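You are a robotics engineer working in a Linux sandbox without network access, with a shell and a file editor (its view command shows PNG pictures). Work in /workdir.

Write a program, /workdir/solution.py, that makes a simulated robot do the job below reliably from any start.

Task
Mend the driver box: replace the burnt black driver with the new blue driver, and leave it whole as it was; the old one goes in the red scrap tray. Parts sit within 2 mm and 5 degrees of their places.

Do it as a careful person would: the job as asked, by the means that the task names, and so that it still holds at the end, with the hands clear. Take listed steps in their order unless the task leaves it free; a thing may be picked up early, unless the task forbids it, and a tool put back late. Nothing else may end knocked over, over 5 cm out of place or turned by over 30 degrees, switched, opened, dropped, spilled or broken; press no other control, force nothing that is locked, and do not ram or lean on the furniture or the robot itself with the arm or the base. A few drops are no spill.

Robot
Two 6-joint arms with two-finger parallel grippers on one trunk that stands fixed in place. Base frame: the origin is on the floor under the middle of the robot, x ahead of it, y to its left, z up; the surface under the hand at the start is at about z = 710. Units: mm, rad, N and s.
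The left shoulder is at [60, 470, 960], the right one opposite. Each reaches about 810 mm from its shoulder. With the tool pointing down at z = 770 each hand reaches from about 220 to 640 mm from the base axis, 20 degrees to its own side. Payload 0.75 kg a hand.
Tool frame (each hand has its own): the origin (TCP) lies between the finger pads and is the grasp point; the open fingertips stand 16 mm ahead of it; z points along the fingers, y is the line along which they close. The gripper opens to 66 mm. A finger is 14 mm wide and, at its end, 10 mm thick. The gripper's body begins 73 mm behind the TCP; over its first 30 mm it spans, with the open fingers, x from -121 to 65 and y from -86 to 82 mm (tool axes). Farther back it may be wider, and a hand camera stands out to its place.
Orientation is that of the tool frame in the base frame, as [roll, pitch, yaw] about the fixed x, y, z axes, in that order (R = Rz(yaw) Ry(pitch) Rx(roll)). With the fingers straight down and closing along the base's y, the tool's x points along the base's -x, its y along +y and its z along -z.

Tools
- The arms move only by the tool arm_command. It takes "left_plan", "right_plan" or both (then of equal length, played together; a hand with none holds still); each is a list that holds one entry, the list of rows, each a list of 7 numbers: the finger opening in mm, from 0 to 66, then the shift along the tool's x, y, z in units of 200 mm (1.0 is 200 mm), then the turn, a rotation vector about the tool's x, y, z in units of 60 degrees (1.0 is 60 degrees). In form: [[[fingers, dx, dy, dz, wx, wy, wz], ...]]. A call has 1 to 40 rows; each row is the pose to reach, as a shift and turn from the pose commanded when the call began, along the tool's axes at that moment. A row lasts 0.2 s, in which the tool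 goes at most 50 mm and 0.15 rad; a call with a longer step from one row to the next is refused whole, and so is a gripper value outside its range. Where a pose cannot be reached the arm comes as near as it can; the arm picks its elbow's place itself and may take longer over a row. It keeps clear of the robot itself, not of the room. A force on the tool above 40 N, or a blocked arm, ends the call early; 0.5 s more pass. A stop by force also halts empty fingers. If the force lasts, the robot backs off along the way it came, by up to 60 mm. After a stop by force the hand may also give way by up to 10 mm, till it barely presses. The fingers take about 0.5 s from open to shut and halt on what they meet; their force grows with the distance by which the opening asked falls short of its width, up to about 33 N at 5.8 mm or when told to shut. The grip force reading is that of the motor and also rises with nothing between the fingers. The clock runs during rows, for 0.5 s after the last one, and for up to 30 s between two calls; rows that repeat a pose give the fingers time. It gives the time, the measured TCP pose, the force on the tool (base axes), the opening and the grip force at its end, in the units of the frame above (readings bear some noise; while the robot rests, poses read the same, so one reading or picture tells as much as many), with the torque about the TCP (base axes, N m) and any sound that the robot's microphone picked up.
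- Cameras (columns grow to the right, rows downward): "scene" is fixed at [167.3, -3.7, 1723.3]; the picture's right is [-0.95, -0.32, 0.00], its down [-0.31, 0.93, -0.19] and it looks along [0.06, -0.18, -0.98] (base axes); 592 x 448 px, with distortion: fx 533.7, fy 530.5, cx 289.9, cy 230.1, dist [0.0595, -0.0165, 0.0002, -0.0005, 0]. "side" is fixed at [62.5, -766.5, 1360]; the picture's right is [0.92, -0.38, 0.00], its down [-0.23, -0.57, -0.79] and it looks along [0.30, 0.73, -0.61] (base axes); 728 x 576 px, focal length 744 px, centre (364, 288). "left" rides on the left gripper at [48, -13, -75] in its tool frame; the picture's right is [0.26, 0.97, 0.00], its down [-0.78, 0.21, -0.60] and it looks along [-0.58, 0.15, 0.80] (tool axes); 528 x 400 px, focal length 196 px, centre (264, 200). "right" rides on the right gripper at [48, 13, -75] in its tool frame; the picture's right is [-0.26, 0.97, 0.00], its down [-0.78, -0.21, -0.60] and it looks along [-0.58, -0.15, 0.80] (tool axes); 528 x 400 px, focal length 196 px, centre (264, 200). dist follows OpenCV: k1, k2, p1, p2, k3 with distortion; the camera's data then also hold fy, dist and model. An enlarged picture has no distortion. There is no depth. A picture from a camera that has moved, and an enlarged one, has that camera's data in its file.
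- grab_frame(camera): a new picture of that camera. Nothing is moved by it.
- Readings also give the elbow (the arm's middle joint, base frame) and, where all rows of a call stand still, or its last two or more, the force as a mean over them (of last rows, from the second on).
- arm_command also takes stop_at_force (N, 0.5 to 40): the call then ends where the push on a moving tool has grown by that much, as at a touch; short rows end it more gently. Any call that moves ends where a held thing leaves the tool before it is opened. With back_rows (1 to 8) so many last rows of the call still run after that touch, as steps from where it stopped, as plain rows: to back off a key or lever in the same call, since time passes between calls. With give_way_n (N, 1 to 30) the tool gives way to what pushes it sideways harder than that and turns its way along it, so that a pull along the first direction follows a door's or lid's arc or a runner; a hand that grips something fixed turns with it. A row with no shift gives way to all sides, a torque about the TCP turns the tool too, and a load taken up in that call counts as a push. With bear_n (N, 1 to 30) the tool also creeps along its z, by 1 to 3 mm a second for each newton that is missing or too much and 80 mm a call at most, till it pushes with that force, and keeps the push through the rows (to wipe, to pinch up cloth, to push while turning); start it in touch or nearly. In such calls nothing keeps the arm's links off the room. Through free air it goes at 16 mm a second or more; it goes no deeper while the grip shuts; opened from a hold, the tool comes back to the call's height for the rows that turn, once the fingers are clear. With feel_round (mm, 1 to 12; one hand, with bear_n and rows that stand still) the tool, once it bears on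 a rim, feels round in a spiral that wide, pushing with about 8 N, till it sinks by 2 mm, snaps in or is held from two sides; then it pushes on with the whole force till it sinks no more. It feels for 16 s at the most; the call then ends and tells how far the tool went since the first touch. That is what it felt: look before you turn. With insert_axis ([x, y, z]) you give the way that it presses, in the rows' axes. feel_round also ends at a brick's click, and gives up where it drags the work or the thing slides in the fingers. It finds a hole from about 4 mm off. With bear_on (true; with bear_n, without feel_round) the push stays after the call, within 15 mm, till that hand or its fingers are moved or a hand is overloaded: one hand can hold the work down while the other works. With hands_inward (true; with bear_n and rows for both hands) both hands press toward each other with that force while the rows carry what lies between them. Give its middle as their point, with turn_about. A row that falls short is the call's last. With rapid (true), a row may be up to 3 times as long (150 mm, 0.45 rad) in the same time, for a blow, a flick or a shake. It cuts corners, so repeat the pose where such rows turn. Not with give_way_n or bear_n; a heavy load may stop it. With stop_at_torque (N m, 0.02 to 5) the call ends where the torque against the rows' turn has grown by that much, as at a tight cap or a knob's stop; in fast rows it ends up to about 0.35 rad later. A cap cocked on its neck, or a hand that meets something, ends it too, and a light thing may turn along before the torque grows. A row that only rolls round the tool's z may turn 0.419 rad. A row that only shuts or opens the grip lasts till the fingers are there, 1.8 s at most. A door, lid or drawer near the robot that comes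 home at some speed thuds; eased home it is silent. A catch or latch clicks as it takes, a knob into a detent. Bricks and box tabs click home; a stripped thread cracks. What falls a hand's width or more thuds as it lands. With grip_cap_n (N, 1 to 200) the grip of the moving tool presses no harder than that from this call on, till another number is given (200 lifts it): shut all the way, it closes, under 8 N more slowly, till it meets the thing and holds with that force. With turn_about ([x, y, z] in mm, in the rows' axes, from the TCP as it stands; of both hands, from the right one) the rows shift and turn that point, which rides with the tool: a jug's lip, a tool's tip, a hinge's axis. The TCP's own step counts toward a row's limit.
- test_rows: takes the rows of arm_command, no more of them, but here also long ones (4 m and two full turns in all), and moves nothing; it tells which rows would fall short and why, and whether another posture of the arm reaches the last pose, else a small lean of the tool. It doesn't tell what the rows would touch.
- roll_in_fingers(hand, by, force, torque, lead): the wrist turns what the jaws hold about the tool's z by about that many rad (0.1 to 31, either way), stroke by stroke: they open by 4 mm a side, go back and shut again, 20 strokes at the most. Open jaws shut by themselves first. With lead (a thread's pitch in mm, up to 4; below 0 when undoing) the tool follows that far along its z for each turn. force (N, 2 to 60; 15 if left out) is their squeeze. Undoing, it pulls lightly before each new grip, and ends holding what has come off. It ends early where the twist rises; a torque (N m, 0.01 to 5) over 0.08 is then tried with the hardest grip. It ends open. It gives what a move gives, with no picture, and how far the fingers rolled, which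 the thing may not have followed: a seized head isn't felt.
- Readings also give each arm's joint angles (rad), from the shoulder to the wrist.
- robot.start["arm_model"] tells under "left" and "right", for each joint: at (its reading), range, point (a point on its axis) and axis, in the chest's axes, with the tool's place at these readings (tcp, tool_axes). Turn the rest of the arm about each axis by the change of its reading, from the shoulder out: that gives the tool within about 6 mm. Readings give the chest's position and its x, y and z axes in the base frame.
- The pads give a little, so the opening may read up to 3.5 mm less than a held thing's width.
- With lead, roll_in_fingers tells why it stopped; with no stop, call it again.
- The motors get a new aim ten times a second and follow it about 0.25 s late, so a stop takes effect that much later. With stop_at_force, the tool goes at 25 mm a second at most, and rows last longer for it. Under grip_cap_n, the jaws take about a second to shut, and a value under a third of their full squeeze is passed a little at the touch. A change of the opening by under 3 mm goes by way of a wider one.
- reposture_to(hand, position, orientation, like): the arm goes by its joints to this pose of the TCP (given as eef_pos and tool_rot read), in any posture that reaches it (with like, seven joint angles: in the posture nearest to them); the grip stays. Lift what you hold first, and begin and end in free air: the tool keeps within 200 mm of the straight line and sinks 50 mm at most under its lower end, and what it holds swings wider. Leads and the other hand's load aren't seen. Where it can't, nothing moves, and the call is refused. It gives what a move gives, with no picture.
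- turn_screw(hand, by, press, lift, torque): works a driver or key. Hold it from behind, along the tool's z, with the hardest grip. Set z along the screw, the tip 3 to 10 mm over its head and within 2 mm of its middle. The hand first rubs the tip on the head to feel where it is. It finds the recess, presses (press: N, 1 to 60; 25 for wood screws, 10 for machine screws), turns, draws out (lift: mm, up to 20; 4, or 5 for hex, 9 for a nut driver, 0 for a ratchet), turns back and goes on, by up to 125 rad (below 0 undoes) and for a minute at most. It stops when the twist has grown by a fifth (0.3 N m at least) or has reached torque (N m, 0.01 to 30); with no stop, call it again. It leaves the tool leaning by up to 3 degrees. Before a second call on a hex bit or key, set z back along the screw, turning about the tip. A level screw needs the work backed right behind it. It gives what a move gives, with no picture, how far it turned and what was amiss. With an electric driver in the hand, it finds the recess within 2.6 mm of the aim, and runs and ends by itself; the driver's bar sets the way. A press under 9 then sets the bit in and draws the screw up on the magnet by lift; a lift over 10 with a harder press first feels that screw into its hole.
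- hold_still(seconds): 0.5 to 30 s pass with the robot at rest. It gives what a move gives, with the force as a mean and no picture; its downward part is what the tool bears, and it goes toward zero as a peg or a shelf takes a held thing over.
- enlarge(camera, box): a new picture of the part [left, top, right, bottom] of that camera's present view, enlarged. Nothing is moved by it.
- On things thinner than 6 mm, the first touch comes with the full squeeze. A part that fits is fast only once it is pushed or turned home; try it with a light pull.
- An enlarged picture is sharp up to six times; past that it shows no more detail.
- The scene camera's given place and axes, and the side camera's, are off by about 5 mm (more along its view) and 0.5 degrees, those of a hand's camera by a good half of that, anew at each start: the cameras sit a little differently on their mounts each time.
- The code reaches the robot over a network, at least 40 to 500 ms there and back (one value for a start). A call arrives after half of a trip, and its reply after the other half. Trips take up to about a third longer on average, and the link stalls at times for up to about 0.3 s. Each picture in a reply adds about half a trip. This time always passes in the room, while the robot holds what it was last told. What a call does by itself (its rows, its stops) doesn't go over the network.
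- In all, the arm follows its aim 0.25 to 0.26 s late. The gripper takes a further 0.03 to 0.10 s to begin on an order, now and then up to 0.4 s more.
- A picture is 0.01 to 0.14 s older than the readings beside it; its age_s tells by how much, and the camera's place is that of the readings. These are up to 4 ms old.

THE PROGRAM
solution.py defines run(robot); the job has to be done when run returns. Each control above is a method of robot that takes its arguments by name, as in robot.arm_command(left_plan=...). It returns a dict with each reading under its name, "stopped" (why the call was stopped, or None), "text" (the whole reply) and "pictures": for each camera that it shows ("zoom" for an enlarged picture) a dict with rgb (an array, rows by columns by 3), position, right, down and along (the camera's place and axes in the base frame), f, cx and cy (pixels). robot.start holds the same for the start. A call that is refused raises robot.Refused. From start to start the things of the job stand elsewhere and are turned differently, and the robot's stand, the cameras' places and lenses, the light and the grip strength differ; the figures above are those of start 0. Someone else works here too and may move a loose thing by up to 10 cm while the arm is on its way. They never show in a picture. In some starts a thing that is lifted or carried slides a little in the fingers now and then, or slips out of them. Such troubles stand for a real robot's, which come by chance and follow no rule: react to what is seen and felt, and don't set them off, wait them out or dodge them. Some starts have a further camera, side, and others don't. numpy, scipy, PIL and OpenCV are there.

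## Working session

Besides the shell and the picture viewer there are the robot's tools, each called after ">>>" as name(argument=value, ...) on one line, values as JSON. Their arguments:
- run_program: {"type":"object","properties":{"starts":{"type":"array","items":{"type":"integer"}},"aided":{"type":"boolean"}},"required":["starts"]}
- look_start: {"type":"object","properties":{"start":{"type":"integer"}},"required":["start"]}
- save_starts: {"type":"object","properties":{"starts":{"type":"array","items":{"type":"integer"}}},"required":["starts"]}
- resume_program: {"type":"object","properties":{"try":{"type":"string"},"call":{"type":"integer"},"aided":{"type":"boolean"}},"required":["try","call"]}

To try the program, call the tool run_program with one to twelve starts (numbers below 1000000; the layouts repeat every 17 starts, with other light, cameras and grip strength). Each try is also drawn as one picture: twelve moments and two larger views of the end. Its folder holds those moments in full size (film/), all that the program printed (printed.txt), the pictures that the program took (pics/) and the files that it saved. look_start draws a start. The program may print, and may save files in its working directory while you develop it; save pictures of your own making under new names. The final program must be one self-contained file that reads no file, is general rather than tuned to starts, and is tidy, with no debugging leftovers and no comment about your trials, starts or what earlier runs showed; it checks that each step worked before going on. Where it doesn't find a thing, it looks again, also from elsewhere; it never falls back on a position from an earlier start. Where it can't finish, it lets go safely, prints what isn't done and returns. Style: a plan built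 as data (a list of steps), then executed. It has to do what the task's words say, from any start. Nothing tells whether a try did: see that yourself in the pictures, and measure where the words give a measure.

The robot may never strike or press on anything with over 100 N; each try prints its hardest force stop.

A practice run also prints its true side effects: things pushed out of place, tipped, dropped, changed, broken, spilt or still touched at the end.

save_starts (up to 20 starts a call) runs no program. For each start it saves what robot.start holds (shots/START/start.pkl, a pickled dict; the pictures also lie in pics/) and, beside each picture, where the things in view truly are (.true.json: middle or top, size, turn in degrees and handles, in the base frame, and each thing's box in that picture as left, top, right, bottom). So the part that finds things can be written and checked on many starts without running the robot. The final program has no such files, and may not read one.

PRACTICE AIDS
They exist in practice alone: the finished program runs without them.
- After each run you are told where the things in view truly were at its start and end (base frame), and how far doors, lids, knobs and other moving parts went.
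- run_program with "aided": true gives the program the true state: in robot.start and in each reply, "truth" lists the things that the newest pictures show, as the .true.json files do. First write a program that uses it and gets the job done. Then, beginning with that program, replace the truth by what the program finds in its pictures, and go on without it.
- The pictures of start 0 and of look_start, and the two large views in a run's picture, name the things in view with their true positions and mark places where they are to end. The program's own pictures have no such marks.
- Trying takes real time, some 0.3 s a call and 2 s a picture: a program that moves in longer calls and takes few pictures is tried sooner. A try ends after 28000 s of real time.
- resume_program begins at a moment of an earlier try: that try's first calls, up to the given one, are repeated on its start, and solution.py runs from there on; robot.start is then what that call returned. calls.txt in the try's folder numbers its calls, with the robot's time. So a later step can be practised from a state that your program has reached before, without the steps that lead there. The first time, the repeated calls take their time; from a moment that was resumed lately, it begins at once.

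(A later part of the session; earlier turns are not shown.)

```bash
cd /workdir && cat src/i_job.py
```

```text
# ---------------------------------------------------------------- handling


def moved(A, B):
    twist = twist_between(A, B)
    return length(twist[:3]) > 12 or length(twist[3:]) > 0.15


class Job:
    def __init__(self, robot):
        self.hands = [Hand(robot, side) for side in ("left", "right")]
        self.cameras = [FixedCamera(robot, name) for name in ("scene", "side") if name in robot.start["pictures"]]
        self.bench = Bench()

    # ------------------------------------------------------------ going about

    def load(self, hand):
        """The part that a hand holds. One that has left the fingers is noted as lost."""
        for part in self.bench.parts:
            if part.hand is hand:
                if not hand.empty:
                    return part
                part.last_pose, part.hand = hand.pose @ part.hold, None
                raise Trouble(f"the {part.name} slipped out of the fingers")

    def go(self, hand, goal, opening=None):
        hand.move(*plan_way(self.bench, hand, goal, self.load(hand), opening), opening=opening)
        self.load(hand)

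    def park(self, hand):
        side = 1 if hand.side == "left" else -1
        place = pose((300, 340 * side, PARKING_Z), pointing_down(-side * np.radians(50), np.radians(25)))
        if length((hand.pose - place)[:3, 3]) > 45:
            self.go(hand, place)

    def travel(self, hand, goal, opening=None):
        """Take a hand to a pose, with the other one out of the way."""
        self.park(self.hands[hand is self.hands[0]])
        self.go(hand, goal, opening)

    def look_from_above(self, point, distance, facing=None):
        free = [hand for hand in self.hands if not self.load(hand)]
        hand, lookout = plan_lookout(self.bench, free, point, distance, facing)
        self.travel(hand, lookout, OPEN)
        return hand

    # ------------------------------------------------------------ looking

    def survey(self):
        """Find the box, sight each free hand on it, and find the trays, the leaflet and the bare table."""
        bench = self.bench
        for hand in self.hands:
            self.park(hand)
        for camera in self.cameras + self.hands:
            views = [camera.look()]
            fit = find_box(bench, views[0], *WHOLE_BENCH)
            if fit is not None:
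                break
        else:
            raise Trouble("the box is nowhere to be seen")
        bench.box = on_level(fit.pose, BOARD_Z)
        bench.table = bare_table(bench, views[0])
        for hand in self.hands:
            if not self.load(hand):
                self.travel(hand, plan_lookout(bench, [hand], bench.box[:3, 3], 280, 0.0)[1], OPEN)
                if len(hand.finger_views) < 3:
                    hand.find_fingers()
                views.append(see_box(bench, hand, hand.look()))
        bench.scrap_tray = bench.spares_tray = bench.leaflet = None
        bench.scrap_tray = find_flat(bench, SCRAP_PATTERN, views, *WHOLE_BENCH)
        bench.spares_tray = find_flat(bench, SPARES_PATTERN, views, *WHOLE_BENCH)
        bench.leaflet = find_flat(bench, LEAFLET_PATTERN, views, *WHOLE_BENCH, np.radians(range(-45, 46, 3)))

    def search(self, part):
        """Find a part whose place isn't known: with the fixed cameras, then with the hands from place to place."""
        bench = self.bench
        if part.last_pose is None:
            part.last_pose = bench.box
        for hand in self.hands:
            self.park(hand)
        before = part.last_pose
        if any(find_loose(bench, part, camera.sighted(bench), 450) for camera in self.cameras):
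            part.confirmed = not moved(before, part.pose)
            return
        for x, y, facing in ((0, 0, None), (60, 0, np.pi / 2), (60, 0, -np.pi / 2), (0, 180, None), (0, -180, None)):
            point = np.array([*(part.last_pose[:2, 3] + (x, y)), TABLE_Z])
            if find_loose(bench, part, self.look_from_above(point, 260, facing), 450):
                return
        raise Trouble(f"the {part.name} is nowhere to be seen")

    def observe(self, hand, part):
        """Renew a part's pose from a hand that is near it. From some sides a part hardly shows; it is then taken
        to be where the fixed cameras have seen it again."""
        bench = self.bench
        if part.plugged or part is not bench.hood and over(CLOSED_BOX, bench.box, part.pose[:3, 3]):
            see_box(bench, hand, hand.look())
        if not part.plugged and not find_loose(bench, part, hand, 140) and not part.confirmed:
            part.doubted = True
            raise Trouble(f"the {part.name} is not where it was")

    def close_view(self, part, hand):
        """A view of a part near its home, with enough of the box to tell where that is."""
        if part is self.bench.hood:
            return hand.look()
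        nearby = apply(self.bench.box @ part.home, list(product((-25, 45), (-45, 45), (0, 20))))
        return hand.look(np.vstack([nearby, apply(self.bench.pose_of(part), part.shape.corners)]))

    def offset(self, part):
        """Measure how far a held part is from its home, along and about the box's axes."""
        bench, hand = self.bench, part.hand
        self.load(hand)
        view = self.close_view(part, hand)
        if not see_hold(bench, part, view):
            raise Trouble(f"the {part.name} sits badly in the fingers")
        see_box(bench, hand, view, (5, 3, 2, 1, 0.6))
        return twist_between(part.home, inverse(bench.box) @ bench.pose_of(part))

    # ------------------------------------------------------------ taking and leaving

    def reach_for(self, part, hand, grasp):
        """Bring the open fingers round a part. Tells whether it lay where it was thought to."""
        expected = self.bench.pose_of(part)
        top = apply(expected, part.shape.corners)[:, 2].max()
        for distance in max(60.0, top + 40 - (expected @ grasp.pose)[2, 3]), 24.0:
            goal = backed(self.bench.pose_of(part) @ grasp.pose, distance)
            if distance > 24:
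                self.travel(hand, goal, grasp.opening)
            else:
                hand.move(goal, pace=12)
            self.observe(hand, part)
            if moved(expected, self.bench.pose_of(part)):
                return False
        hand.descend(self.bench.pose_of(part) @ grasp.pose)
        return True

    def take(self, part, hand, grasp):
        hand.ease()
        hand.grip(SHUT)
        if not (grasp.width - 4 if grasp.firm else 8) < hand.width < grasp.width + 2:
            width = hand.width
            self.withdraw(hand, grasp.opening)
            raise Trouble(f"the fingers shut to {width:.0f} mm, which is not on the {part.name}")
        resting_at = self.bench.pose_of(part)
        part.hand, part.grasp, part.hold = hand, grasp, squared(inverse(grasp.pose))
        part.plugged, part.pose = False, None
        if over(CLOSED_BOX, self.bench.box, resting_at[:3, 3]):
            self.unplug(part)
        hand.move(raised(resting_at @ grasp.pose, 40), pace=10, touching=True)
        self.load(hand)

    def unplug(self, part):
        """Pull harder bit by bit, so that the hand doesn't fly up when the part lets go."""
        hand, gripped = part.hand, part.hand.pose
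        hand.heard = ""
        for pull in 4, 7, 10, 13, 17, 22:
            hand.push(gripped, pull)
            self.load(hand)
            if "pop" in hand.heard or hand.pose[2, 3] > gripped[2, 3] + 6:
                return
        part.hand, part.plugged = None, True
        hand.ease()
        self.withdraw(hand, part.grasp.opening)
        raise Trouble(f"the {part.name} does not come off")

    def withdraw(self, hand, opening):
        hand.grip(opening)
        hand.move(raised(hand.pose, 45), pace=10, touching=True)

    def let_go(self, part):
        hand = part.hand
        part.pose = part.last_pose = self.bench.pose_of(part)
        part.hand, part.doubted = None, False
        self.withdraw(hand, part.grasp.opening)

    def feel_down(self, hand, goal):
        """Lower a hand to about a pose, till it or its load is borne."""
        hand.move(raised(goal, 12), pace=10)
        for depth in (4, 9, 14, 19):
            hand.move(raised(goal, -depth), pace=4, touching=True)
            self.load(hand)
            if hand.pose[2, 3] > goal[2, 3] - depth + 2.5:
                break

    def set_down(self, part, place):
        """Lower a held part till the surface bears it, and let go."""
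        self.feel_down(part.hand, place @ inverse(part.hold))
        part.hand.ease()
        self.let_go(part)
        part.pose = part.last_pose = self.bench.settled(part, part.pose)

    def drag(self, part, hand, touch, shift):
        """Slide a loose part along with the tips of the shut fingers."""
        expected = part.pose
        top = apply(expected, part.shape.corners)[:, 2].max()
        self.travel(hand, raised(touch, top + 50 - touch[2, 3]), SHUT)
        self.observe(hand, part)
        if not moved(expected, part.pose):
            hand.misgivings.append(touch)
            self.feel_down(hand, shifted(touch, twist_between(expected, part.pose, part.shape.middle)[:3]))
            pressing = raised(hand.pose, -7)
            hand.move(pressing, shifted(pressing, shift), pace=5, touching=True)
            part.pose = part.last_pose = self.bench.settled(part, shifted(part.pose, shift))
            hand.move(raised(hand.pose, top + 50 - hand.pose[2, 3]), pace=10, touching=True)
            self.observe(hand, part)

    def plug_in(self, part):
        """Lower a held part onto its home till it touches squarely, then push till it clicks. The catch is weak,
        so the hand keeps leaning on the part a little till the fingers are open."""
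        bench, hand = self.bench, part.hand

        def over_home(x, y, z):
            return bench.box @ pose((x, y, z)) @ part.home @ inverse(part.hold)

        lead, may_have_slid, pushes = np.zeros(2), True, 0
        for _ in range(8):
            hand.move(over_home(*lead, part.touch + 9), pace=8)
            if may_have_slid:
                self.offset(part)
            hand.heard = ""
            hand.move(over_home(*lead, part.touch - 2), pace=4, touching=True)
            miss = self.offset(part)
            may_have_slid = square = np.all(np.abs(miss[[0, 1, 3, 4, 5]]) < part.leeway)
            if square:
                for force in 8, 13, 18:
                    if not attempt(hand.push, over_home(*miss[:2], 0), -force) or hand.latched:
                        break
                hand.push(hand.pose, -0.5)
                if hand.latched:
                    return self.let_go(part)
                pushes += 1
                if pushes == 2:
                    break
            lead -= 0.7 * np.clip(miss[:2], -3, 3)
        raise Trouble(f"the {part.name} does not go in")

    def check_seated(self, part, hand):
        bench, part.plugged = self.bench, True
        view = see_box(bench, hand, self.close_view(part, hand))
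        fitting = fit_slotted if part is bench.hood else fit_shape
        home = bench.box @ part.home
        fit = fitting(part.shape, home, [view], (3, 2, 1, 0.6), [2] * 3 + [0.04] * 3, bench.bodies(part))
        off = twist_between(home, fit.pose)
        if not hand.latched or fit.share < 0.5 or length(off[:3]) > 2 or length(off[3:]) > np.radians(5):
            part.plugged = False
            raise Trouble(f"the {part.name} is not fast in its place")

    def pick_up(self, part, hand, grasp):
        try:
            if self.reach_for(part, hand, grasp):
                self.take(part, hand, grasp)
        except Trouble:
            part.doubted = True
            raise
        finally:
            part.confirmed = False
        self.check_hold(part)

    def check_hold(self, part):
        """The burnt driver is as dark as the fingers, and need not land precisely."""
        if part.hand and part is not self.bench.burnt:
            see_hold(self.bench, part, part.hand.look(apply(self.bench.pose_of(part), part.shape.corners * 1.5)))

    def put_away(self, part, place, may_leave=None):
        hand = part.hand
        self.travel(hand, raised(place @ inverse(part.hold), part.hover))
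        if not may_leave or may_leave(hand):
            self.check_hold(part)
            self.set_down(part, place)
            self.observe(hand, part)

    def put_home(self, part):
        """The hood hides the box from the hand that holds it, so that hand first looks from beside it."""
        bench, hand = self.bench, part.hand

        def above():
            return raised(bench.box @ part.home @ inverse(part.hold), part.hover)

        if part is bench.hood:
            self.travel(hand, plan_sidestep(bench, part, above()))
            see_box(bench, hand, hand.look(), (16, 12, 8, 5, 3, 2, 1, 0.6))
        self.travel(hand, above())
        expected = bench.box
        self.offset(part)
        if not moved(expected, bench.box):
            self.plug_in(part)
            self.check_seated(part, hand)

    def bring(self, part, goals, arrived, plug=False, may_leave=None):
        """Carry a part to one of the places that goals() gives with their costs, changing the grip if need be,
        till arrived() says that it is there."""
        bench = self.bench
        for _ in range(16):
            if part.missing:
                self.search(part)
            if not part.hand and arrived():
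                return
            drag = part is bench.hood and not part.hand and not part.plugged and plan_drag(bench, self.hands, part)
            if drag:
                self.drag(part, *drag)
                continue
            hand, grasp, place, final = plan_carry(bench, self.hands, part, *goals(), plug)
            held, target = part.hand, (place if part.hand else bench.pose_of(part)) @ grasp.pose
            try:
                if not held:
                    self.pick_up(part, hand, grasp)
                elif final and plug:
                    self.put_home(part)
                else:
                    self.put_away(part, place, final and may_leave)
            except Trouble:
                if not (held and hand.empty):
                    hand.misgivings.append(target)
                raise
        raise Trouble(f"the {part.name} does not get to its place")

    def plug(self, part):
        self.bring(part, lambda: ([self.bench.box @ part.home], 0.0), lambda: part.plugged, plug=True)

    # ------------------------------------------------------------ the steps

    def look_round(self):
        for hand in self.hands:
            if not hand.finger_views:
                hand.find_fingers()
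                self.park(hand)
                hand.find_fingers()
        for camera in self.cameras:
            camera.view = camera.look()
        self.survey()
        self.search(self.bench.spare)

    def take_hood_off(self):
        bench, hood = self.bench, self.bench.hood

        def goals():
            places = free_places(bench, hood, hood.stops[:1], 60)
            if not places:
                raise Trouble("the table has no room for the hood")
            xy = np.array(places)[:, :2, 3]
            to_spare, to_box = (np.linalg.norm(xy - T[:2, 3], axis=1) for T in (bench.spare.last_pose, bench.box))
            return places, np.maximum(0, 190 - to_spare) / 40 + to_box / 300 + np.maximum(0, 170 - abs(xy[:, 1])) / 100

        def stands_aside():
            T = bench.pose_of(hood)
            return T[2, 2] > 0.98 and room_left([T], part_points(hood, room=6.0), bench.solids(hood)[1:])[0] >= 0

        self.bring(hood, goals, stands_aside)

    def find_burnt_driver(self):
        see_slots(self.bench, self.look_from_above(self.bench.box[:3, 3], 200, yaw_of(self.bench.box)))

    def scrap_burnt_driver(self):
        bench, burnt = self.bench, self.bench.burnt

        def tray():
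            if bench.scrap_tray is None:
                raise Trouble("the scrap tray is nowhere to be seen")
            return bench.scrap_tray

        def goals():
            spots = list(product(((0, 0), (-12, 0), (12, 0), (0, -15), (0, 15)), range(0, 360, 30), burnt.rests))
            return ([tray() @ flat_pose(*xy, TRAY_FLOOR, np.radians(yaw)) @ rest for xy, yaw, rest in spots],
                    [length(xy) / 20 + 2 * (1 - rest[2, 2]) for xy, _, rest in spots])

        def lies_in_tray():
            middle = apply(inverse(tray()) @ bench.pose_of(burnt), BURNT_DRIVER.middle)
            return bool(np.all(middle < (42, 47, 30)) and np.all(middle[:2] > (-42, -47)))

        def tray_is_below(hand):
            expected, bench.scrap_tray = tray(), None
            bench.scrap_tray = find_flat(bench, SCRAP_PATTERN, [hand.look()], expected[:2, 3], (140, 140))
            return length((tray() - expected)[:3, 3]) < 12

        self.bring(burnt, goals, lies_in_tray, may_leave=tray_is_below)

    def fit_new_driver(self):
        self.plug(self.bench.spare)

    def put_hood_back(self):
        self.plug(self.bench.hood)

    def clear_hands(self):
        for hand in self.hands:
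            self.park(hand)

    # ------------------------------------------------------------ when something has gone wrong

    def free_hands(self):
        """Note what the hands have lost, and lift them away from the things."""
        for hand in self.hands:
            attempt(self.load, hand)
            if hand.pose[2, 3] < BOARD_Z + 70:
                opening = hand.opening if self.load(hand) else min(OPEN, max(hand.opening, hand.width + 8))
                hand.ease()
                hand.grip(opening)
                hand.move(raised(hand.pose, 35), pace=10, touching=True)

    def find_lost_parts(self):
        for part in self.bench.parts:
            if part.last_pose is not None and part.missing:
                self.search(part)

    def recover(self):
        for remedy in self.free_hands, self.find_lost_parts, self.survey:
            attempt(remedy)

    def lay_down(self, part):
        places = free_places(self.bench, part, part.rests, 24)
        self.put_away(part, plan_carry(self.bench, self.hands, part, places).place)

    def give_up(self):
        attempt(self.free_hands)
        for part in self.bench.parts:
            for _ in range(2):
                if part.hand:
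                    attempt(self.lay_down, part)
        attempt(self.clear_hands)


def attempt(action, *arguments):
    """Do something, and tell whether it worked."""
    try:
        action(*arguments)
    except Trouble as trouble:
        print(f"trouble: {trouble}")
        return False
    return True


PLAN = [("find the box, the trays and the new driver", Job.look_round),
        ("take the hood off and set it down", Job.take_hood_off),
        ("find the burnt driver", Job.find_burnt_driver),
        ("put the burnt driver in the scrap tray", Job.scrap_burnt_driver),
        ("plug the new driver in", Job.fit_new_driver),
        ("put the hood back", Job.put_hood_back),
        ("move the hands clear", Job.clear_hands)]
ATTEMPTS = 7


def run(robot):
    job = Job(robot)
    for number, (words, step) in enumerate(PLAN):
        for failures in range(ATTEMPTS):
            if failures:
                job.recover()
            if attempt(step, job):
                print(f"done: {words}")
                break
        else:
            job.give_up()
            print("not done: " + "; ".join(words for words, _ in PLAN[number:]))
            return
```

```bash
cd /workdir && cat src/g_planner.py
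```

```text
# ---------------------------------------------------------------- choosing hands, grasps and ways

Carry = namedtuple("Carry", "hand grasp place final")
Drag = namedtuple("Drag", "hand touch shift")
HOVER = 30.0
REGRASP_COST = 4.0
CRAMPED_COST = 9.0
TIGHTEST = -0.25
UTMOST_STRAIN = 1.12


@lru_cache
def hand_points(opening, shut=None):
    """Points all over the hand, and on its pads when they have shut to a width (x, y, z, the room each needs,
    the further room it likes to have)."""
    points = []
    for back, side in product((0, 4, 9, 15, 22, 30, 40, 50, 60), (-1, 1)):
        xs = np.linspace(-5 - 0.4 * back, 5 + 0.19 * back + max(0.0, 0.4 * (back - 35)), 3)
        ys = {opening / 2 + 1.7 + 0.46 * back} | {gap / 2 + 0.1 * back for gap in (opening, shut or opening)}
        points += [(x, side * y, 16 - back) for x in xs for y in ys]
    points += product((-38, 26), np.linspace(-84, 84, 7), (-72, -95))
    points += [(x, y, z) for x, z in ((42, -80), (56, -74), (63, -85)) for y in (-20, 0, 20)]
    points += [(x, y, z) for x, z in ((-70, -105), (-110, -90), (-121, -106), (-78, -135)) for y in (-22, 0, 22)]
    points += product((-35, 35), (-40, 40), (-135, -180, -225))
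    points = np.array(points, np.float32)
    back = np.minimum(16 - points[:, 2:], 110)
    return np.hstack([points, 0.5 + 0.06 * back, 2.5 + 0.15 * back])


def part_points(part, T=np.eye(4), room=3.0):
    """The same for the outline of a part at a pose."""
    spans = [np.linspace(a, b, int((b - a) / 25) + 2) for a, b in zip(part.shape.corners[0], part.shape.corners[-1])]
    points = apply(T, list(product(*spans)))
    return np.hstack([points, np.full((len(points), 2), (room, 12.0))])


def room_left(poses, points, solids):
    """For each pose: 1 if the points have all the room they like, 0 if what they need, TIGHTEST if next to none."""
    poses, points = np.asarray(poses, np.float32), np.asarray(points, np.float32)
    extent = np.linalg.norm(points[:, :3], axis=1).max() + 25
    least = np.ones(len(poses), np.float32)
    for T, half in solids:
        local = inverse(T).astype(np.float32) @ poses
        near = np.flatnonzero(((np.abs(local[:, :3, 3]) - half).max(1) < extent) & (least >= TIGHTEST))
        for batch in np.array_split(near, len(near) // 2000 + 1):
            gaps = np.abs(local[batch, :3, :3] @ points[:, :3].T + local[batch, :3, 3:]) - np.float32(half)[:, None]
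            least[batch] = np.minimum(least[batch], ((gaps.max(1) - points[:, 3]) / points[:, 4]).min(1, initial=1))
    return least


def own_platform(hand):
    """The robot keeps a hand off its platform by that hand's readings."""
    return solid(pose(hand.bias[:3]), -500, 185, -999, 999, 0, 835)


def efforts(hand, poses, points, solids):
    """How hard each pose of the fingers is to take up from above; infinite if it can't be."""
    cost = np.full(len(poses), np.inf)
    able = np.flatnonzero(poses[:, 2, 2] < -0.45)
    if len(able):
        reads = hand.as_read(poses[able])
        strain = np.maximum(hand.chain.strain(reads), hand.chain.strain(raised(reads, HOVER)))
        able, strain = able[strain <= UTMOST_STRAIN], strain[strain <= UTMOST_STRAIN]
        room = room_left(poses[able], points, solids + [own_platform(hand)])
        cramp = np.where(room < TIGHTEST, np.inf, 2 * (1 - room) ** 2 + 30 * np.maximum(-room, 0))
        cost[able] = 2 * strain ** 2 + (strain > 1) * (100 * strain - 92) + cramp + 1 + poses[able, 2, 2]
    return cost + 2.5 * sum(apart(poses, T) < 25 for T in hand.misgivings)


def pressing_efforts(hand, place, grasps):
    """An arm that is nearly stretched gives way too much to press a part home well."""
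    spans = hand.chain.span(hand.as_read(place @ np.array([grasp.pose for grasp in grasps])))
    return 0.4 * np.maximum(np.linalg.norm(spans, axis=-1) + 40 - hand.chain.upper_arm - hand.chain.forearm, 0)


def grasp_efforts(hand, places, grasps, solids):
    """The efforts of holding a part at each place (rows) with each grasp (columns)."""
    costs = np.empty((len(places), len(grasps)))
    for gaps in {(grasp.opening, grasp.width) for grasp in grasps}:
        columns = [k for k, grasp in enumerate(grasps) if (grasp.opening, grasp.width) == gaps]
        poses = np.array(places)[:, None] @ np.array([grasps[k].pose for k in columns])
        each = efforts(hand, poses.reshape(-1, 4, 4), hand_points(*gaps), solids)
        costs[:, columns] = each.reshape(len(places), -1)
    return costs


def least_efforts(hands, part, places, solids):
    """How hard a part is to grip at each place."""
    own = [grasp.cost for grasp in part.grasps]
    return np.min([grasp_efforts(hand, places, part.grasps, solids) + own for hand in hands], (0, 2))


def free_places(bench, part, rests, most):
    """Poses for a part on free spots of the table near the box."""
    spots = bench.table[np.argsort(np.linalg.norm(bench.table - bench.box[:2, 3], axis=1))]
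    poses = np.array([[flat_pose(x, y, TABLE_Z, yaw) for yaw in np.radians(range(0, 360, 30))] for x, y in spots])
    if not len(poses):
        return []
    room = room_left(poses.reshape(-1, 4, 4), part_points(part, room=15.0), bench.solids(part)[1:])
    free = room.reshape(len(spots), -1) >= 0
    if part is bench.hood:
        for end in -55, 55:
            ends = (poses @ (0, end, 0, 1))[..., None, :2]
            free &= np.linalg.norm(ends - spots, axis=-1).min(-1) < 25
    free[np.cumsum(free.any(1)) > most] = False
    return [T @ rest for T in poses[free] for rest in rests]


def pinches(T):
    """Grasps for a driver at a pose in a cramped or far place: by what is uppermost of it, from any side."""
    points, grasps = apply(T, DRIVER_OUTLINE.points), []
    top = apply(T, NEW_DRIVER.points)[:, 2].max()
    for depth, heading in product((6.0, 10.0), np.radians(range(-180, 180, 10))):
        axes = turn((0, 0, heading))
        upper = points[points[:, 2] > top - depth - 2] @ axes
        middle = axes @ (upper.min(0) + upper.max(0)) / 2
        width = 2 * np.ceil(np.ptp(upper[:, 1]) / 2)
        askew = np.arccos(min(1.0, np.abs(axes[:, 1] @ T[:3, :3]).max()))
        for tilt in np.radians(range(-55, 56, 5)):
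            pad = *middle[:2], top - depth + 5 * np.cos(tilt) + 5 * abs(np.sin(tilt))
            cost = 10 + 4 * askew + 2 * tilt ** 2 - 0.3 * depth
            grasps.append(Grasp(inverse(T) @ grasp_pose(pad, heading, tilt), width, width + 6, cost, False))
    return grasps


def plan_carry(bench, hands, part, goals, goal_costs=0.0, plug=False):
    """The first carry of the cheapest way to bring a part to one of the goals, with stops to change the grip.
    A part that sits deep in the fingers may be let go when their tips touch, a little over its place."""
    solids, start = bench.solids(part), bench.pose_of(part)
    grasps = list(part.grasps)
    if part.hand:
        present = part.grasp._replace(pose=inverse(part.hold))
        grasps += [present._replace(pose=present.pose @ pose((0, 0, -7)), firm=False), present]
    elif part is not bench.hood and not part.plugged:
        further = pinches(start)
        costs = np.min([grasp_efforts(hand, [start], further, solids)[0] for hand in hands], 0)
        grasps += likeliest(((-cost - g.cost, g) for cost, g in zip(costs, further) if np.isfinite(cost)), 30)
    own, weak = np.array([g.cost for g in grasps]), np.where([g.firm for g in grasps], 0, np.inf)

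    def table(places):
        return np.array([grasp_efforts(hand, places, grasps, solids) for hand in hands])

    if part.hand:
        take = np.full((len(hands), len(grasps)), np.inf)
        take[hands.index(part.hand), -2:] = REGRASP_COST, 0
    else:
        hovers = raised(start, 45) @ np.array([grasp.pose for grasp in grasps])
        already_there = [apart(hovers, hand.pose) < 30 for hand in hands]
        take = table([start])[:, 0] + own - already_there + (weak if part.plugged else 0)
    finish = table(goals) + np.reshape(goal_costs, (-1, 1))
    if plug:
        finish += weak + own + [[pressing_efforts(hand, goal, grasps) for goal in goals] for hand in hands]
    places, onward = list(goals), finish
    if (take + finish.min(1)).min() > REGRASP_COST + 1 and np.isfinite(take).any():
        rests, leans = (part.stops[:1], []) if start[2, 2] > 0.7 else (part.stops, part.leans)
        rests = rests + [rest for rest in part.rests[len(part.stops):] if rest[2, :3] @ start[2, :3] > 0.95]
        stops = free_places(bench, part, rests + leans, 24)
        if stops:
            at_stops = table(stops) + np.array([[length((T - bench.box)[:2, 3]) / 400] for T in stops])
            kind = np.arange(len(stops)) % len(rests + leans)
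            leaning = kind >= len(rests)
            places += stops
            for _ in range(3):
                from_stop = (at_stops + own + onward.min(1)[:, None]).min((0, 2))
                from_stop = from_stop[np.arange(len(stops)) - kind * leaning] + 0.3 * leaning
                onward = np.concatenate([finish, at_stops + from_stop[:, None] + REGRASP_COST], 1)
    turning = np.array([length(turn_vector(inverse(start) @ place)) for place in places])
    total = take[:, None] + onward + 0.25 * turning[:, None]
    if not np.isfinite(total.min()):
        part.doubted = True
        raise Trouble(f"no hand can carry the {part.name} from where it is")
    h, p, g = np.unravel_index(total.argmin(), total.shape)
    return Carry(hands[h], grasps[g], places[p], p < len(goals))


def bearing_points(part, way):
    """Points on top of a loose part, each with how badly a fingertip that moves one way would hold there."""
    steps = np.array(list(product((-0.2, 0, 0.2), repeat=3))) * np.ptp(part.shape.corners, axis=0)
    eye = part.pose[:3, 3] + 3000 * UP
    rays = apply(part.pose, part.shape.middle + steps) + np.array([-4, 0, 4])[:, None, None] * way - eye
    depths = np.minimum(part.shape.cast(part.pose, eye, rays.reshape(-1, 3))[0], 1.1).reshape(3, -1, 1)
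    behind, points, ahead = eye + rays * depths
    rough, falling = np.abs(behind + ahead - 2 * points)[:, 2], np.maximum(behind - ahead, 0)[:, 2]
    return points, rough + falling + np.linalg.norm(steps, axis=1) / 20


def plan_drag(bench, hands, part):
    """Where shut fingertips can bear on a part that lies too near something to be gripped well, and the shift
    that brings it into the open. None if it needs no such shift, or there is none."""
    solids, start = bench.solids(part), part.pose
    if least_efforts(hands, part, [start], solids)[0] < CRAMPED_COST:
        return None
    shifts = [far * turn(angle * UP)[:, 0] for angle in np.radians(range(0, 360, 30)) for far in (40, 70, 110)]
    gripping = least_efforts(hands, part, [bench.settled(part, shifted(start, shift)) for shift in shifts], solids)
    ways = [shifted(start, share * shift) for shift in shifts for share in np.linspace(0, 1, 12)]
    room = np.reshape([room_left(ways, part_points(part, room=0.0), [one]) for one in solids[1:]], (-1, len(shifts), 12))
    blocked = np.any(room < np.minimum(room[..., :1], 0) - 0.2, (0, 2))
    costs = np.where(blocked, np.inf, gripping + np.linalg.norm(shifts, axis=1) / 50 - 2 * room[..., -1].min(0))
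    shift = shifts[costs.argmin()]
    points, slips = bearing_points(part, shift / length(shift))
    angles = list(product(np.radians(range(-180, 180, 15)), np.radians(range(-45, 46, 15))))
    touches = np.array([pose(point + 5 * abs(np.sin(tilt)) * UP, pointing_down(heading, tilt)) @ pose((0, 0, -16))
                        for point in points for heading, tilt in angles])
    own, tips = [solid(raised(start, -6), *block[:6]) for block in part.shape.blocks if block[7]], hand_points(SHUT)
    total = np.array([efforts(hand, touches, tips, solids + own) + efforts(hand, shifted(touches, shift), tips, solids)
                      for hand in hands]) + np.repeat(slips, len(angles))
    h, k = np.unravel_index(total.argmin(), total.shape)
    return Drag(hands[h], touches[k], shift) if costs.min() + total.min() < 3 * CRAMPED_COST else None


def plan_lookout(bench, hands, point, distance, facing=None):
    """A hand and a pose from which its camera has a point in the free part of its picture."""
    angles = list(product(np.radians(range(-180, 180, 15)), np.radians(range(-20, 50, 10))))
    costs, choices = [], []
    for hand in hands:
        eye = apply(inverse(hand.fingers), hand.camera.eye)
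        seen = eye + distance * (0.9 * hand.camera.axes[2] - 0.42 * hand.camera.axes[1])
        poses = np.array([pose(point, pointing_down(*pair)) @ pose(-seen) for pair in angles])
        askew = 0 if facing is None else 3 * (1 - np.cos(np.array(angles)[:, 0] - facing))
        turning = 0.1 * np.abs(hand.chain.joints(hand.as_read(poses)) - hand.joints).max(1)
        leaning = 3 * (1 + poses[:, 2, 2])
        costs += list(efforts(hand, poses, hand_points(OPEN), bench.solids()) + askew + turning + leaning)
        choices += [(hand, T) for T in poses]
    if not np.isfinite(min(costs)):
        raise Trouble("no hand can get a view of the place")
    return choices[int(np.argmin(costs))]


def loaded_points(opening, load):
    points = hand_points(round(opening))
    return np.vstack([points, part_points(load, load.hold)]) if load else points


def plan_sidestep(bench, load, above):
    """A pose beside a given one, from which a hand's camera sees past its load what is below that one."""
    hand = load.hand
    poses = np.array([above @ pose((0, hand.camera.eye[1] + aside, 0)) for aside in (-75, 75, -45, 45, 0)])
    costs = efforts(hand, poses, loaded_points(hand.width, load), bench.solids(load)) + (0, 0, 3, 3, 9)
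    return poses[costs.argmin()] if np.isfinite(costs.min()) else above


def plan_way(bench, hand, goal, load=None, opening=None):
    """Poses that lead the fingers up from where they are, over all things and down to a goal."""
    points = loaded_points(max(hand.width, opening or 0), load)
    solids, ends, ways = bench.solids(load) + [own_platform(hand)], (hand.pose, goal), []
    for level, pull_in in product((BOARD_Z + 55, BOARD_Z + 110, BOARD_Z + 190), (0, 70, 150)):
        tops = [raised(T, max(0.0, level - apply(T, points[:, :3])[:, 2].min())) for T in ends]
        knots = [hand.chain.joints(hand.as_read(T)) for T in tops]
        if pull_in:
            inward = [hand.chain.shoulder[:2] - T[:2, 3] for T in tops]
            near = [shifted(T, (*(pull_in * way / length(way)), 0)) for T, way in zip(tops, inward)]
            knots[1:1] = [hand.chain.joints(hand.as_read(T)) for T in near]
        way = [ends[0], tops[0]]
        for a, b in zip(knots, knots[1:]):
            count = int(np.ceil(np.abs((b - a) * (4.5, 4.5, 3.5, 2, 2, 1.1)).max() / 0.26)) + 1
            way += [hand.as_seen(hand.chain.forward(q)[0]) for q in np.linspace(a, b, count + 1)[1:-1]]
        way += [tops[1], goal]
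        dense = np.array([T for A, B in zip(way, way[1:]) for T in between(A, B, 12.0, 0.1)])
        room = room_left(dense[np.minimum(*(apart(dense, T) for T in ends)) > 20], points, solids).min(initial=1)
        ways.append((min(room, 0.4), -len(ways), way[1:]))
        if room >= 0.4:
            break
    room, _, way = max(ways, key=lambda entry: entry[:2])
    if room < TIGHTEST - 0.05:
        raise Trouble(f"the {hand.side} hand has no free way")
    return way
```

```bash
cd /workdir && cat src/e_hand.py src/d_kinematics.py; ./brief.sh 044_start111 128 156 move | cut -c1-220
```

```text
# ---------------------------------------------------------------- one arm with its gripper and camera

OPEN, SHUT = 66.0, 0.0
PARKING_Z = TABLE_Z + 310.0


class Trouble(Exception):
    """Something did not go as meant."""


def backed(T, distance):
    """The fingers' pose moved as nearly upward as it can be without moving along their closing line."""
    up = UP - T[2, 1] * T[:3, 1]
    return shifted(T, distance * up / length(up))


class Hand:
    """Moves the fingers to poses in the room as the hand's own camera sees it.

    The joints are soft and stick, so each rests somewhere in a band about its aim. The middles and widths of the
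    bands are learnt from the readings, and the aim runs ahead of each joint by what that joint lags.
    misgivings are poses at which something has failed, and which are therefore chosen less readily.
    """

    USUAL_FINGERS = pose((3.7, 0.0, -1.5))
    HALF_BANDS = np.array([3.0, 20.0, 5.0, 3.5, 5.5, 3.5]) * 1e-3
    STIFFNESS = np.array([100.0, 150.0, 170.0, 80.0, 80.0, 15.0]) * 1e3

    def __init__(self, robot, side):
        self.robot, self.side = robot, side
        self.chain = Chain(robot.start, side)
        self.take_readings(robot.start)
        self.camera = View(robot.start["pictures"][side]).carried(inverse(self.reading))
        self.aim = self.reading.copy()
        self.opening = min(OPEN, self.width)
        self.fingers, self.finger_views = self.USUAL_FINGERS, []
        self.bias = np.zeros(6)
        self.play = np.stack([np.zeros(6), self.HALF_BANDS], 1)
        self.doubt = np.array([np.diag([0.02, 0.2 * half]) ** 2 for half in self.HALF_BANDS])
        self.heard = ""
        self.misgivings = []

    def take_readings(self, reply):
        own = {key[len(self.side) + 1:]: value for key, value in reply.items() if key.startswith(self.side + "_")}
        self.reading = pose(own["eef_pos"], Rotation.from_euler("xyz", own["tool_rot"]).as_matrix())
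        self.width, self.upthrust = own["grip_width"], own["ft_force"][2]

    @property
    def joints(self):
        return self.chain.joints(self.reading)

    @property
    def latched(self):
        """Whether, of the sounds of a catch, that of its taking was heard last."""
        return self.heard.rfind("snap") > self.heard.rfind("pop")

    @property
    def pose(self):
        """Where the fingers are in the room: the reading, put right by what the camera has shown."""
        return self.as_seen(self.reading)

    @property
    def empty(self):
        return self.width < 6

    def as_seen(self, reading):
        return nudged(reading @ self.fingers, self.bias)

    def as_read(self, T):
        """What the arm reads with the fingers at a pose, or at each of an array of poses."""
        T = np.array(T)
        T[..., :3, :3] = turn(-self.bias[3:]) @ T[..., :3, :3]
        T[..., :3, 3] -= self.bias[:3]
        return T @ inverse(self.fingers)

    def correct(self, change):
        """Take in that the fingers, and all that their camera has just shown, really lie off by a change."""
        self.bias = twist_between(self.reading @ self.fingers, change @ self.pose)

    def picture(self, points=None):
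        """A view in the tool's frame; with points, an enlarged one of the part that holds them. The arm creeps on
        a little after a move, so the camera's place also renews the reading."""
        if points is None:
            view = View(self.robot.grab_frame(camera=self.side)["pictures"][self.side])
        else:
            view = View(enlarged(self.robot, self.side, self.camera.carried(self.pose @ inverse(self.fingers)), points))
        self.reading = view.frame @ inverse(self.camera.frame)
        return view.carried(inverse(self.reading))

    def look(self, points=None):
        view = self.picture(points).carried(self.pose @ inverse(self.fingers))
        view.screens = [(finger_screen(self.width), self.pose)]
        return view

    def find_fingers(self):
        """The camera sits a little differently each time; pictures of the open fingers before several
        backgrounds tell how. Each call adds one."""
        shape, usual = finger_shape(OPEN), self.USUAL_FINGERS
        outline = apply(self.pose @ inverse(self.fingers) @ usual, list(product((-18, 14), (-48, 48), (-12, 26))))
        self.finger_views.append(self.picture(outline))
        shifts = np.array(list(product(np.arange(-10.0, 11.0), repeat=3)))
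        contrast = sum(edge_contrast(shape, usual, view, shifts, 1.0) for view in self.finger_views)
        fits = []
        for _ in range(6):
            shift = shifts[contrast.argmax()]
            contrast[np.abs(shifts - shift).max(1) < 2.5] = -np.inf
            fits.append(fit_shape(shape, shifted(usual, shift), self.finger_views, (1.5, 1, 0.6, 0.6),
                                  [3] * 3 + [0.003] * 3))
        fit = max(fits, key=lambda fit: fit.share)
        if fit.share > 0.6:
            self.fingers = fit.pose

    def command(self, control, **arguments):
        try:
            reply = control(**arguments)
        except self.robot.Refused as refusal:
            raise Trouble(f"the {self.side} arm refuses: {refusal}") from None
        self.take_readings(reply)
        self.heard += str(reply.get("heard", ""))
        return reply

    def send(self, aims, opening):
        """Command a string of aims, cut into such rows and calls as the robot takes."""
        rows = [T for A, B in zip([self.aim] + aims, aims) for T in between(A, B, 48.0, 0.145)]
        self.opening = float(opening)
        for first in range(0, len(rows), 40):
            batch = rows[first:first + 40]
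            steps = [inverse(self.aim) @ aim for aim in batch]
            plan = [[self.opening, *(s[:3, 3] / 200).tolist(), *(turn_vector(s) / np.radians(60)).tolist()]
                    for s in steps]
            reply = self.command(self.robot.arm_command, **{self.side + "_plan": [plan]})
            self.aim = batch[-1]
            stopped = reply["stopped"] or "out of reach" in reply["text"] and "cannot reach that far"
            if stopped:
                self.aim = self.reading
                angles = Rotation.from_matrix(self.aim[:3, :3]).as_euler("xyz")
                self.command(self.robot.reposture_to, hand=self.side, position=self.aim[:3, 3].tolist(),
                             orientation=angles.tolist())
                raise Trouble(f"the {self.side} arm stopped: {stopped}")

    def aim_for(self, reading, heading, force=0.0):
        """The aim that brings the joints, each moving one way (heading), to a reading against a downward force."""
        J = self.chain.forward(self.chain.joints(reading))[1]
        return nudged(reading, J @ (heading * self.play[:, 1] - self.play[:, 0] + J[2] * force / self.STIFFNESS))

    def move(self, *poses, opening=None, pace=40.0, touching=False):
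        """Go through poses in straight lines, by pace (mm) a row. The joints' lags are learnt where the fingers
        end free and near the table; high above it the joints bear another load."""
        last, setout, upthrust = self.reading, self.joints, self.upthrust
        heading, extreme, aims = np.zeros(6), setout, []
        for goal in map(self.as_read, poses):
            for T in between(last, goal, pace, min(0.13, pace / 150)):
                joints = self.chain.joints(T)
                turned = np.abs(joints - extreme) > 1e-3
                heading = np.where(turned, np.sign(joints - extreme), heading)
                extreme = np.where(turned, joints, extreme)
                aims.append(self.aim_for(T, heading))
            last = goal
        self.send(aims + aims[-1:] * (1 if pace < 15 else 3), self.opening if opening is None else opening)
        if not touching and self.upthrust < max(upthrust, 3) + 4 and self.reading[2, 3] < PARKING_Z - 35:
            self.learn_play(heading, length(self.joints - setout))

    def push(self, goal, force):
        """Slowly build up a force (N, upward) on what holds the fingers at or short of a pose."""
        reading = self.as_read(goal)
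        rates = self.chain.joints(raised(reading, np.sign(force))) - self.chain.joints(reading)
        aims = between(self.aim, self.aim_for(reading, np.clip(rates / 3e-4, -1, 1), force), 2.5, 0.02)
        self.send(aims + aims[-1:], self.opening)

    def learn_play(self, heading, travel):
        lag = self.joints - self.chain.joints(self.aim)
        for j in range(6):
            self.doubt[j] += np.diag([0.03 * travel + 3e-4, 0.1 * travel * self.HALF_BANDS[j] + 1e-4]) ** 2
            sense = np.array([1.0, -heading[j]])
            noise = 3e-3 + (0 if heading[j] else self.play[j, 1])
            gain = self.doubt[j] @ sense / (sense @ self.doubt[j] @ sense + noise ** 2)
            self.play[j] += gain * (lag[j] - sense @ self.play[j])
            self.doubt[j] -= np.outer(gain, sense @ self.doubt[j])
        self.play[:, 1] = np.clip(self.play[:, 1], 0.6 * self.HALF_BANDS, 1.6 * self.HALF_BANDS)

    def descend(self, goal):
        """Come down to a pose, again if the sticking joints leave the fingers off it. A light touch at the
        very end does no harm."""
        lead, free = np.zeros(3), max(self.upthrust, 1.5)
        for misses in range(4):
            if misses:
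                self.move(backed(goal, 10), pace=8)
            self.move(shifted(goal, lead), pace=5)
            miss = (self.pose - goal)[:3, 3]
            touching = self.upthrust > free + 5 or miss[2] > 7
            if touching and (miss[2] > 4 or length(miss[:2]) > 3):
                self.move(backed(goal, 40), pace=10, touching=True)
                raise Trouble(f"the {self.side} fingers meet something on their way down")
            miss[2] *= not touching
            if length(miss @ goal[:3, :3] / (2.2, 3.0, 2.5)) < 1:
                return
            lead = np.clip(lead - 0.5 * miss, -3, 3)

    def ease(self):
        """Stop pushing: aim each joint at the middle of its band, where it gives way to both sides alike."""
        self.move(self.pose, pace=10, touching=True)

    def grip(self, opening):
        self.send([self.aim] * 4, opening)


def enlarged(robot, camera, view, points):
    """A sharper picture of the part of a camera's view that holds the points."""
    pixels = np.clip(view.project(points)[0], 0, view.size)
    share = np.clip((np.ptp(pixels, axis=0) / view.size).max(), 1 / 6, 0.95)
    half = np.floor(share * view.size / 2)
    middle = np.round(np.clip((pixels.min(0) + pixels.max(0)) / 2, half, view.size - half))
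    return robot.enlarge(camera=camera, box=[int(v) for v in np.r_[middle - half, middle + half]])["pictures"]["zoom"]


# ---------------------------------------------------------------- the arms' kinematics

DOWN = np.diag([-1.0, 1.0, -1.0])


def pointing_down(heading=0.0, tilt=0.0):
    """A tool orientation: the hand camera looks along heading, and tilt swings the fingers that way too."""
    return turn((0, 0, heading)) @ DOWN @ turn((0, -tilt, 0))


class Chain:
    """An arm with a ball wrist, elbow up. Its joints: swing, shoulder, elbow, forearm roll, wrist, hand roll."""

    FLANGE = turn((0, -np.pi / 2, 0)) @ DOWN

    def __init__(self, start, side):
        model = start["arm_model"][side]
        chest = pose(start["chest position"], np.array(start["chest axes"], float).T)
        _, shoulder, _, elbow, _, wrist, _ = apply(chest, model["point"])
        self.shoulder = shoulder
        self.upper_arm, self.forearm = length(elbow - shoulder), length(wrist - elbow)
        self.hand = length(apply(chest, model["tcp"]) - wrist)
        self.most_bend, self.most_roll = model["range"][5][1], model["range"][6][1]
        self.most_dip = np.arcsin((shoulder - elbow)[2] / self.upper_arm) + model["range"][1][1] - model["at"][1]

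    def span(self, T):
        return T[..., :3, 3] - self.hand * T[..., :3, 2] - self.shoulder

    def joints(self, T):
        """The joint angles for one tool pose or an array of them."""
        x, y, z = np.moveaxis(self.span(T), -1, 0)
        a, b = self.upper_arm, self.forearm
        elbow = np.arccos(np.clip((x * x + y * y + z * z - a * a - b * b) / (2 * a * b), -1, 0.9995))
        swing = np.arctan2(y, x)
        shoulder = -np.arctan2(z, np.hypot(x, y)) - np.arctan2(b * np.sin(elbow), a + b * np.cos(elbow))
        forearm = Rotation.from_euler("ZY", np.stack([swing, shoulder + elbow], -1)).as_matrix()
        M = np.swapaxes(forearm, -1, -2) @ T[..., :3, :3] @ self.FLANGE.T
        wrist = np.arctan2(M[..., 1, 0], -M[..., 2, 0]), np.arccos(np.clip(M[..., 0, 0], -1, 1))
        return np.stack([swing, shoulder, elbow, *wrist, np.arctan2(M[..., 0, 1], M[..., 0, 2])], -1)

    def forward(self, joints):
        """The tool's pose and its Jacobian (mm, rad)."""
        R, point, axes, points = np.eye(3), self.shoulder, [], []
        links = (0, self.upper_arm, self.forearm, 0, 0, self.hand)
        for axis, angle, link in zip(np.eye(3)[[2, 1, 1, 0, 1, 0]], joints, links):
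            axes.append(R @ axis)
            points.append(point)
            R = R @ turn(axis * angle)
            point = point + link * R[:, 0]
        return pose(point, R @ self.FLANGE), np.hstack([np.cross(axes, point - np.array(points)), axes]).T

    def strain(self, T):
        """0 for an easy pose, 1 at the bounds of what the arm does well, more beyond them."""
        span = np.linalg.norm(self.span(T), axis=-1)
        _, dip, _, twist, bend, roll = np.moveaxis(self.joints(T), -1, 0)
        full = self.upper_arm + self.forearm
        return np.max([(span - full + 66) / 52, (290 - span) / 80, (dip - self.most_dip + 0.25) / 0.22,
                       (np.abs(twist) - 0.8) / 0.7, (0.7 - bend) / 0.4, (bend - self.most_bend + 0.4) / 0.28,
                       (np.abs(roll) - self.most_roll + 0.6) / 0.42, np.zeros_like(span)], axis=0)


128 478.5 loose hood right True (573 -177 710 y-1 t0) [([573.0, -159.0, 727.0], -2.0, 0)]
done: take the hood off and set it down
129 486.4 move r 15 (425 -75 866 y180 t160) miss [18.1 5.9 10.0 | -2.8 2.2 4.2] w 65.8 Fz -1.8
done: find the burnt driver
130 486.4 carry hood right grasp (0 -2 34 y90 t170) firm True to (460 -74 752 y-0 t0) True
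131 495.2 move r 11 (573 -178 804 y89 t170) miss [-5.0 1.5 -15.2 | -1.2 1.8 -4.8] w 65.8 Fz 1.9
132 495.2 loose hood right True (580 -179 710 y-2 t0) [([573.0, -159.0, 727.0], -2.0, 0)]
133 497.8 move r 1 (580 -181 768 y88 t170) miss [1.2 1.9 -5.1 | -0.4 0.3 -0.4] w 65.8 Fz 0.8
134 497.8 loose hood right True (581 -179 710 y-2 t0) [([573.0, -159.0, 727.0], -2.0, 0)]
135 500.5 move r 1 (580 -181 744 y88 t170) miss [3.0 3.5 -2.8 | 0.1 0.1 -0.1] w 65.8 Fz 2.3
136 501.8 move r 1 (580 -181 754 y88 t170) miss [6.8 2.3 9.5 | 0.5 -1.1 -0.3] w 65.8 Fz -3.0
137 503.8 move r 1 (579 -183 745 y88 t170) miss [11.6 5.5 18.5 | 1.0 -1.5 -0.7] w 65.9 Fz 20.8
138 505.5 move r 1 (580 -181 784 y88 t170) miss [5.6 3.6 0.2 | 0.1 -0.2 -0.2] w 65.8 Fz -2.0
trouble: the right fingers meet something on their way down
139 506.6 move r 1 (586 -178 784 y87 t170) miss [9.5 4.8 9.9 | 0.5 -0.9 -0.4] w 65.8 Fz 0.6
141 510.0 move r 1 (596 -173 829 y87 t169) miss [17.3 6.9 27.2 | 1.1 -2.5 -0.7] w 65.8 Fz -0.7
trouble: the right arm stopped: cannot reach that far
trouble: the right arm stopped: cannot reach that far
trouble: the right arm stopped: cannot reach that far
trouble: the right arm stopped: cannot reach that far
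150 526.6 move r 33 (300 -340 1020 y-130 t155) miss [3.9 0.1 -43.8 | -3.2 0.1 2.2] w 65.8 Fz 1.3
153 526.6 loose hood scene True (575 -177 710 y-0 t0) [([570.0, -162.0, 727.0], 1.0, 0)]
155 536.7 move l 24 (351 -45 919 y165 t150) miss [-1.0 -1.0 0.1 | -0.2 -0.0 -0.1] w 66.4 Fz 0.2
```

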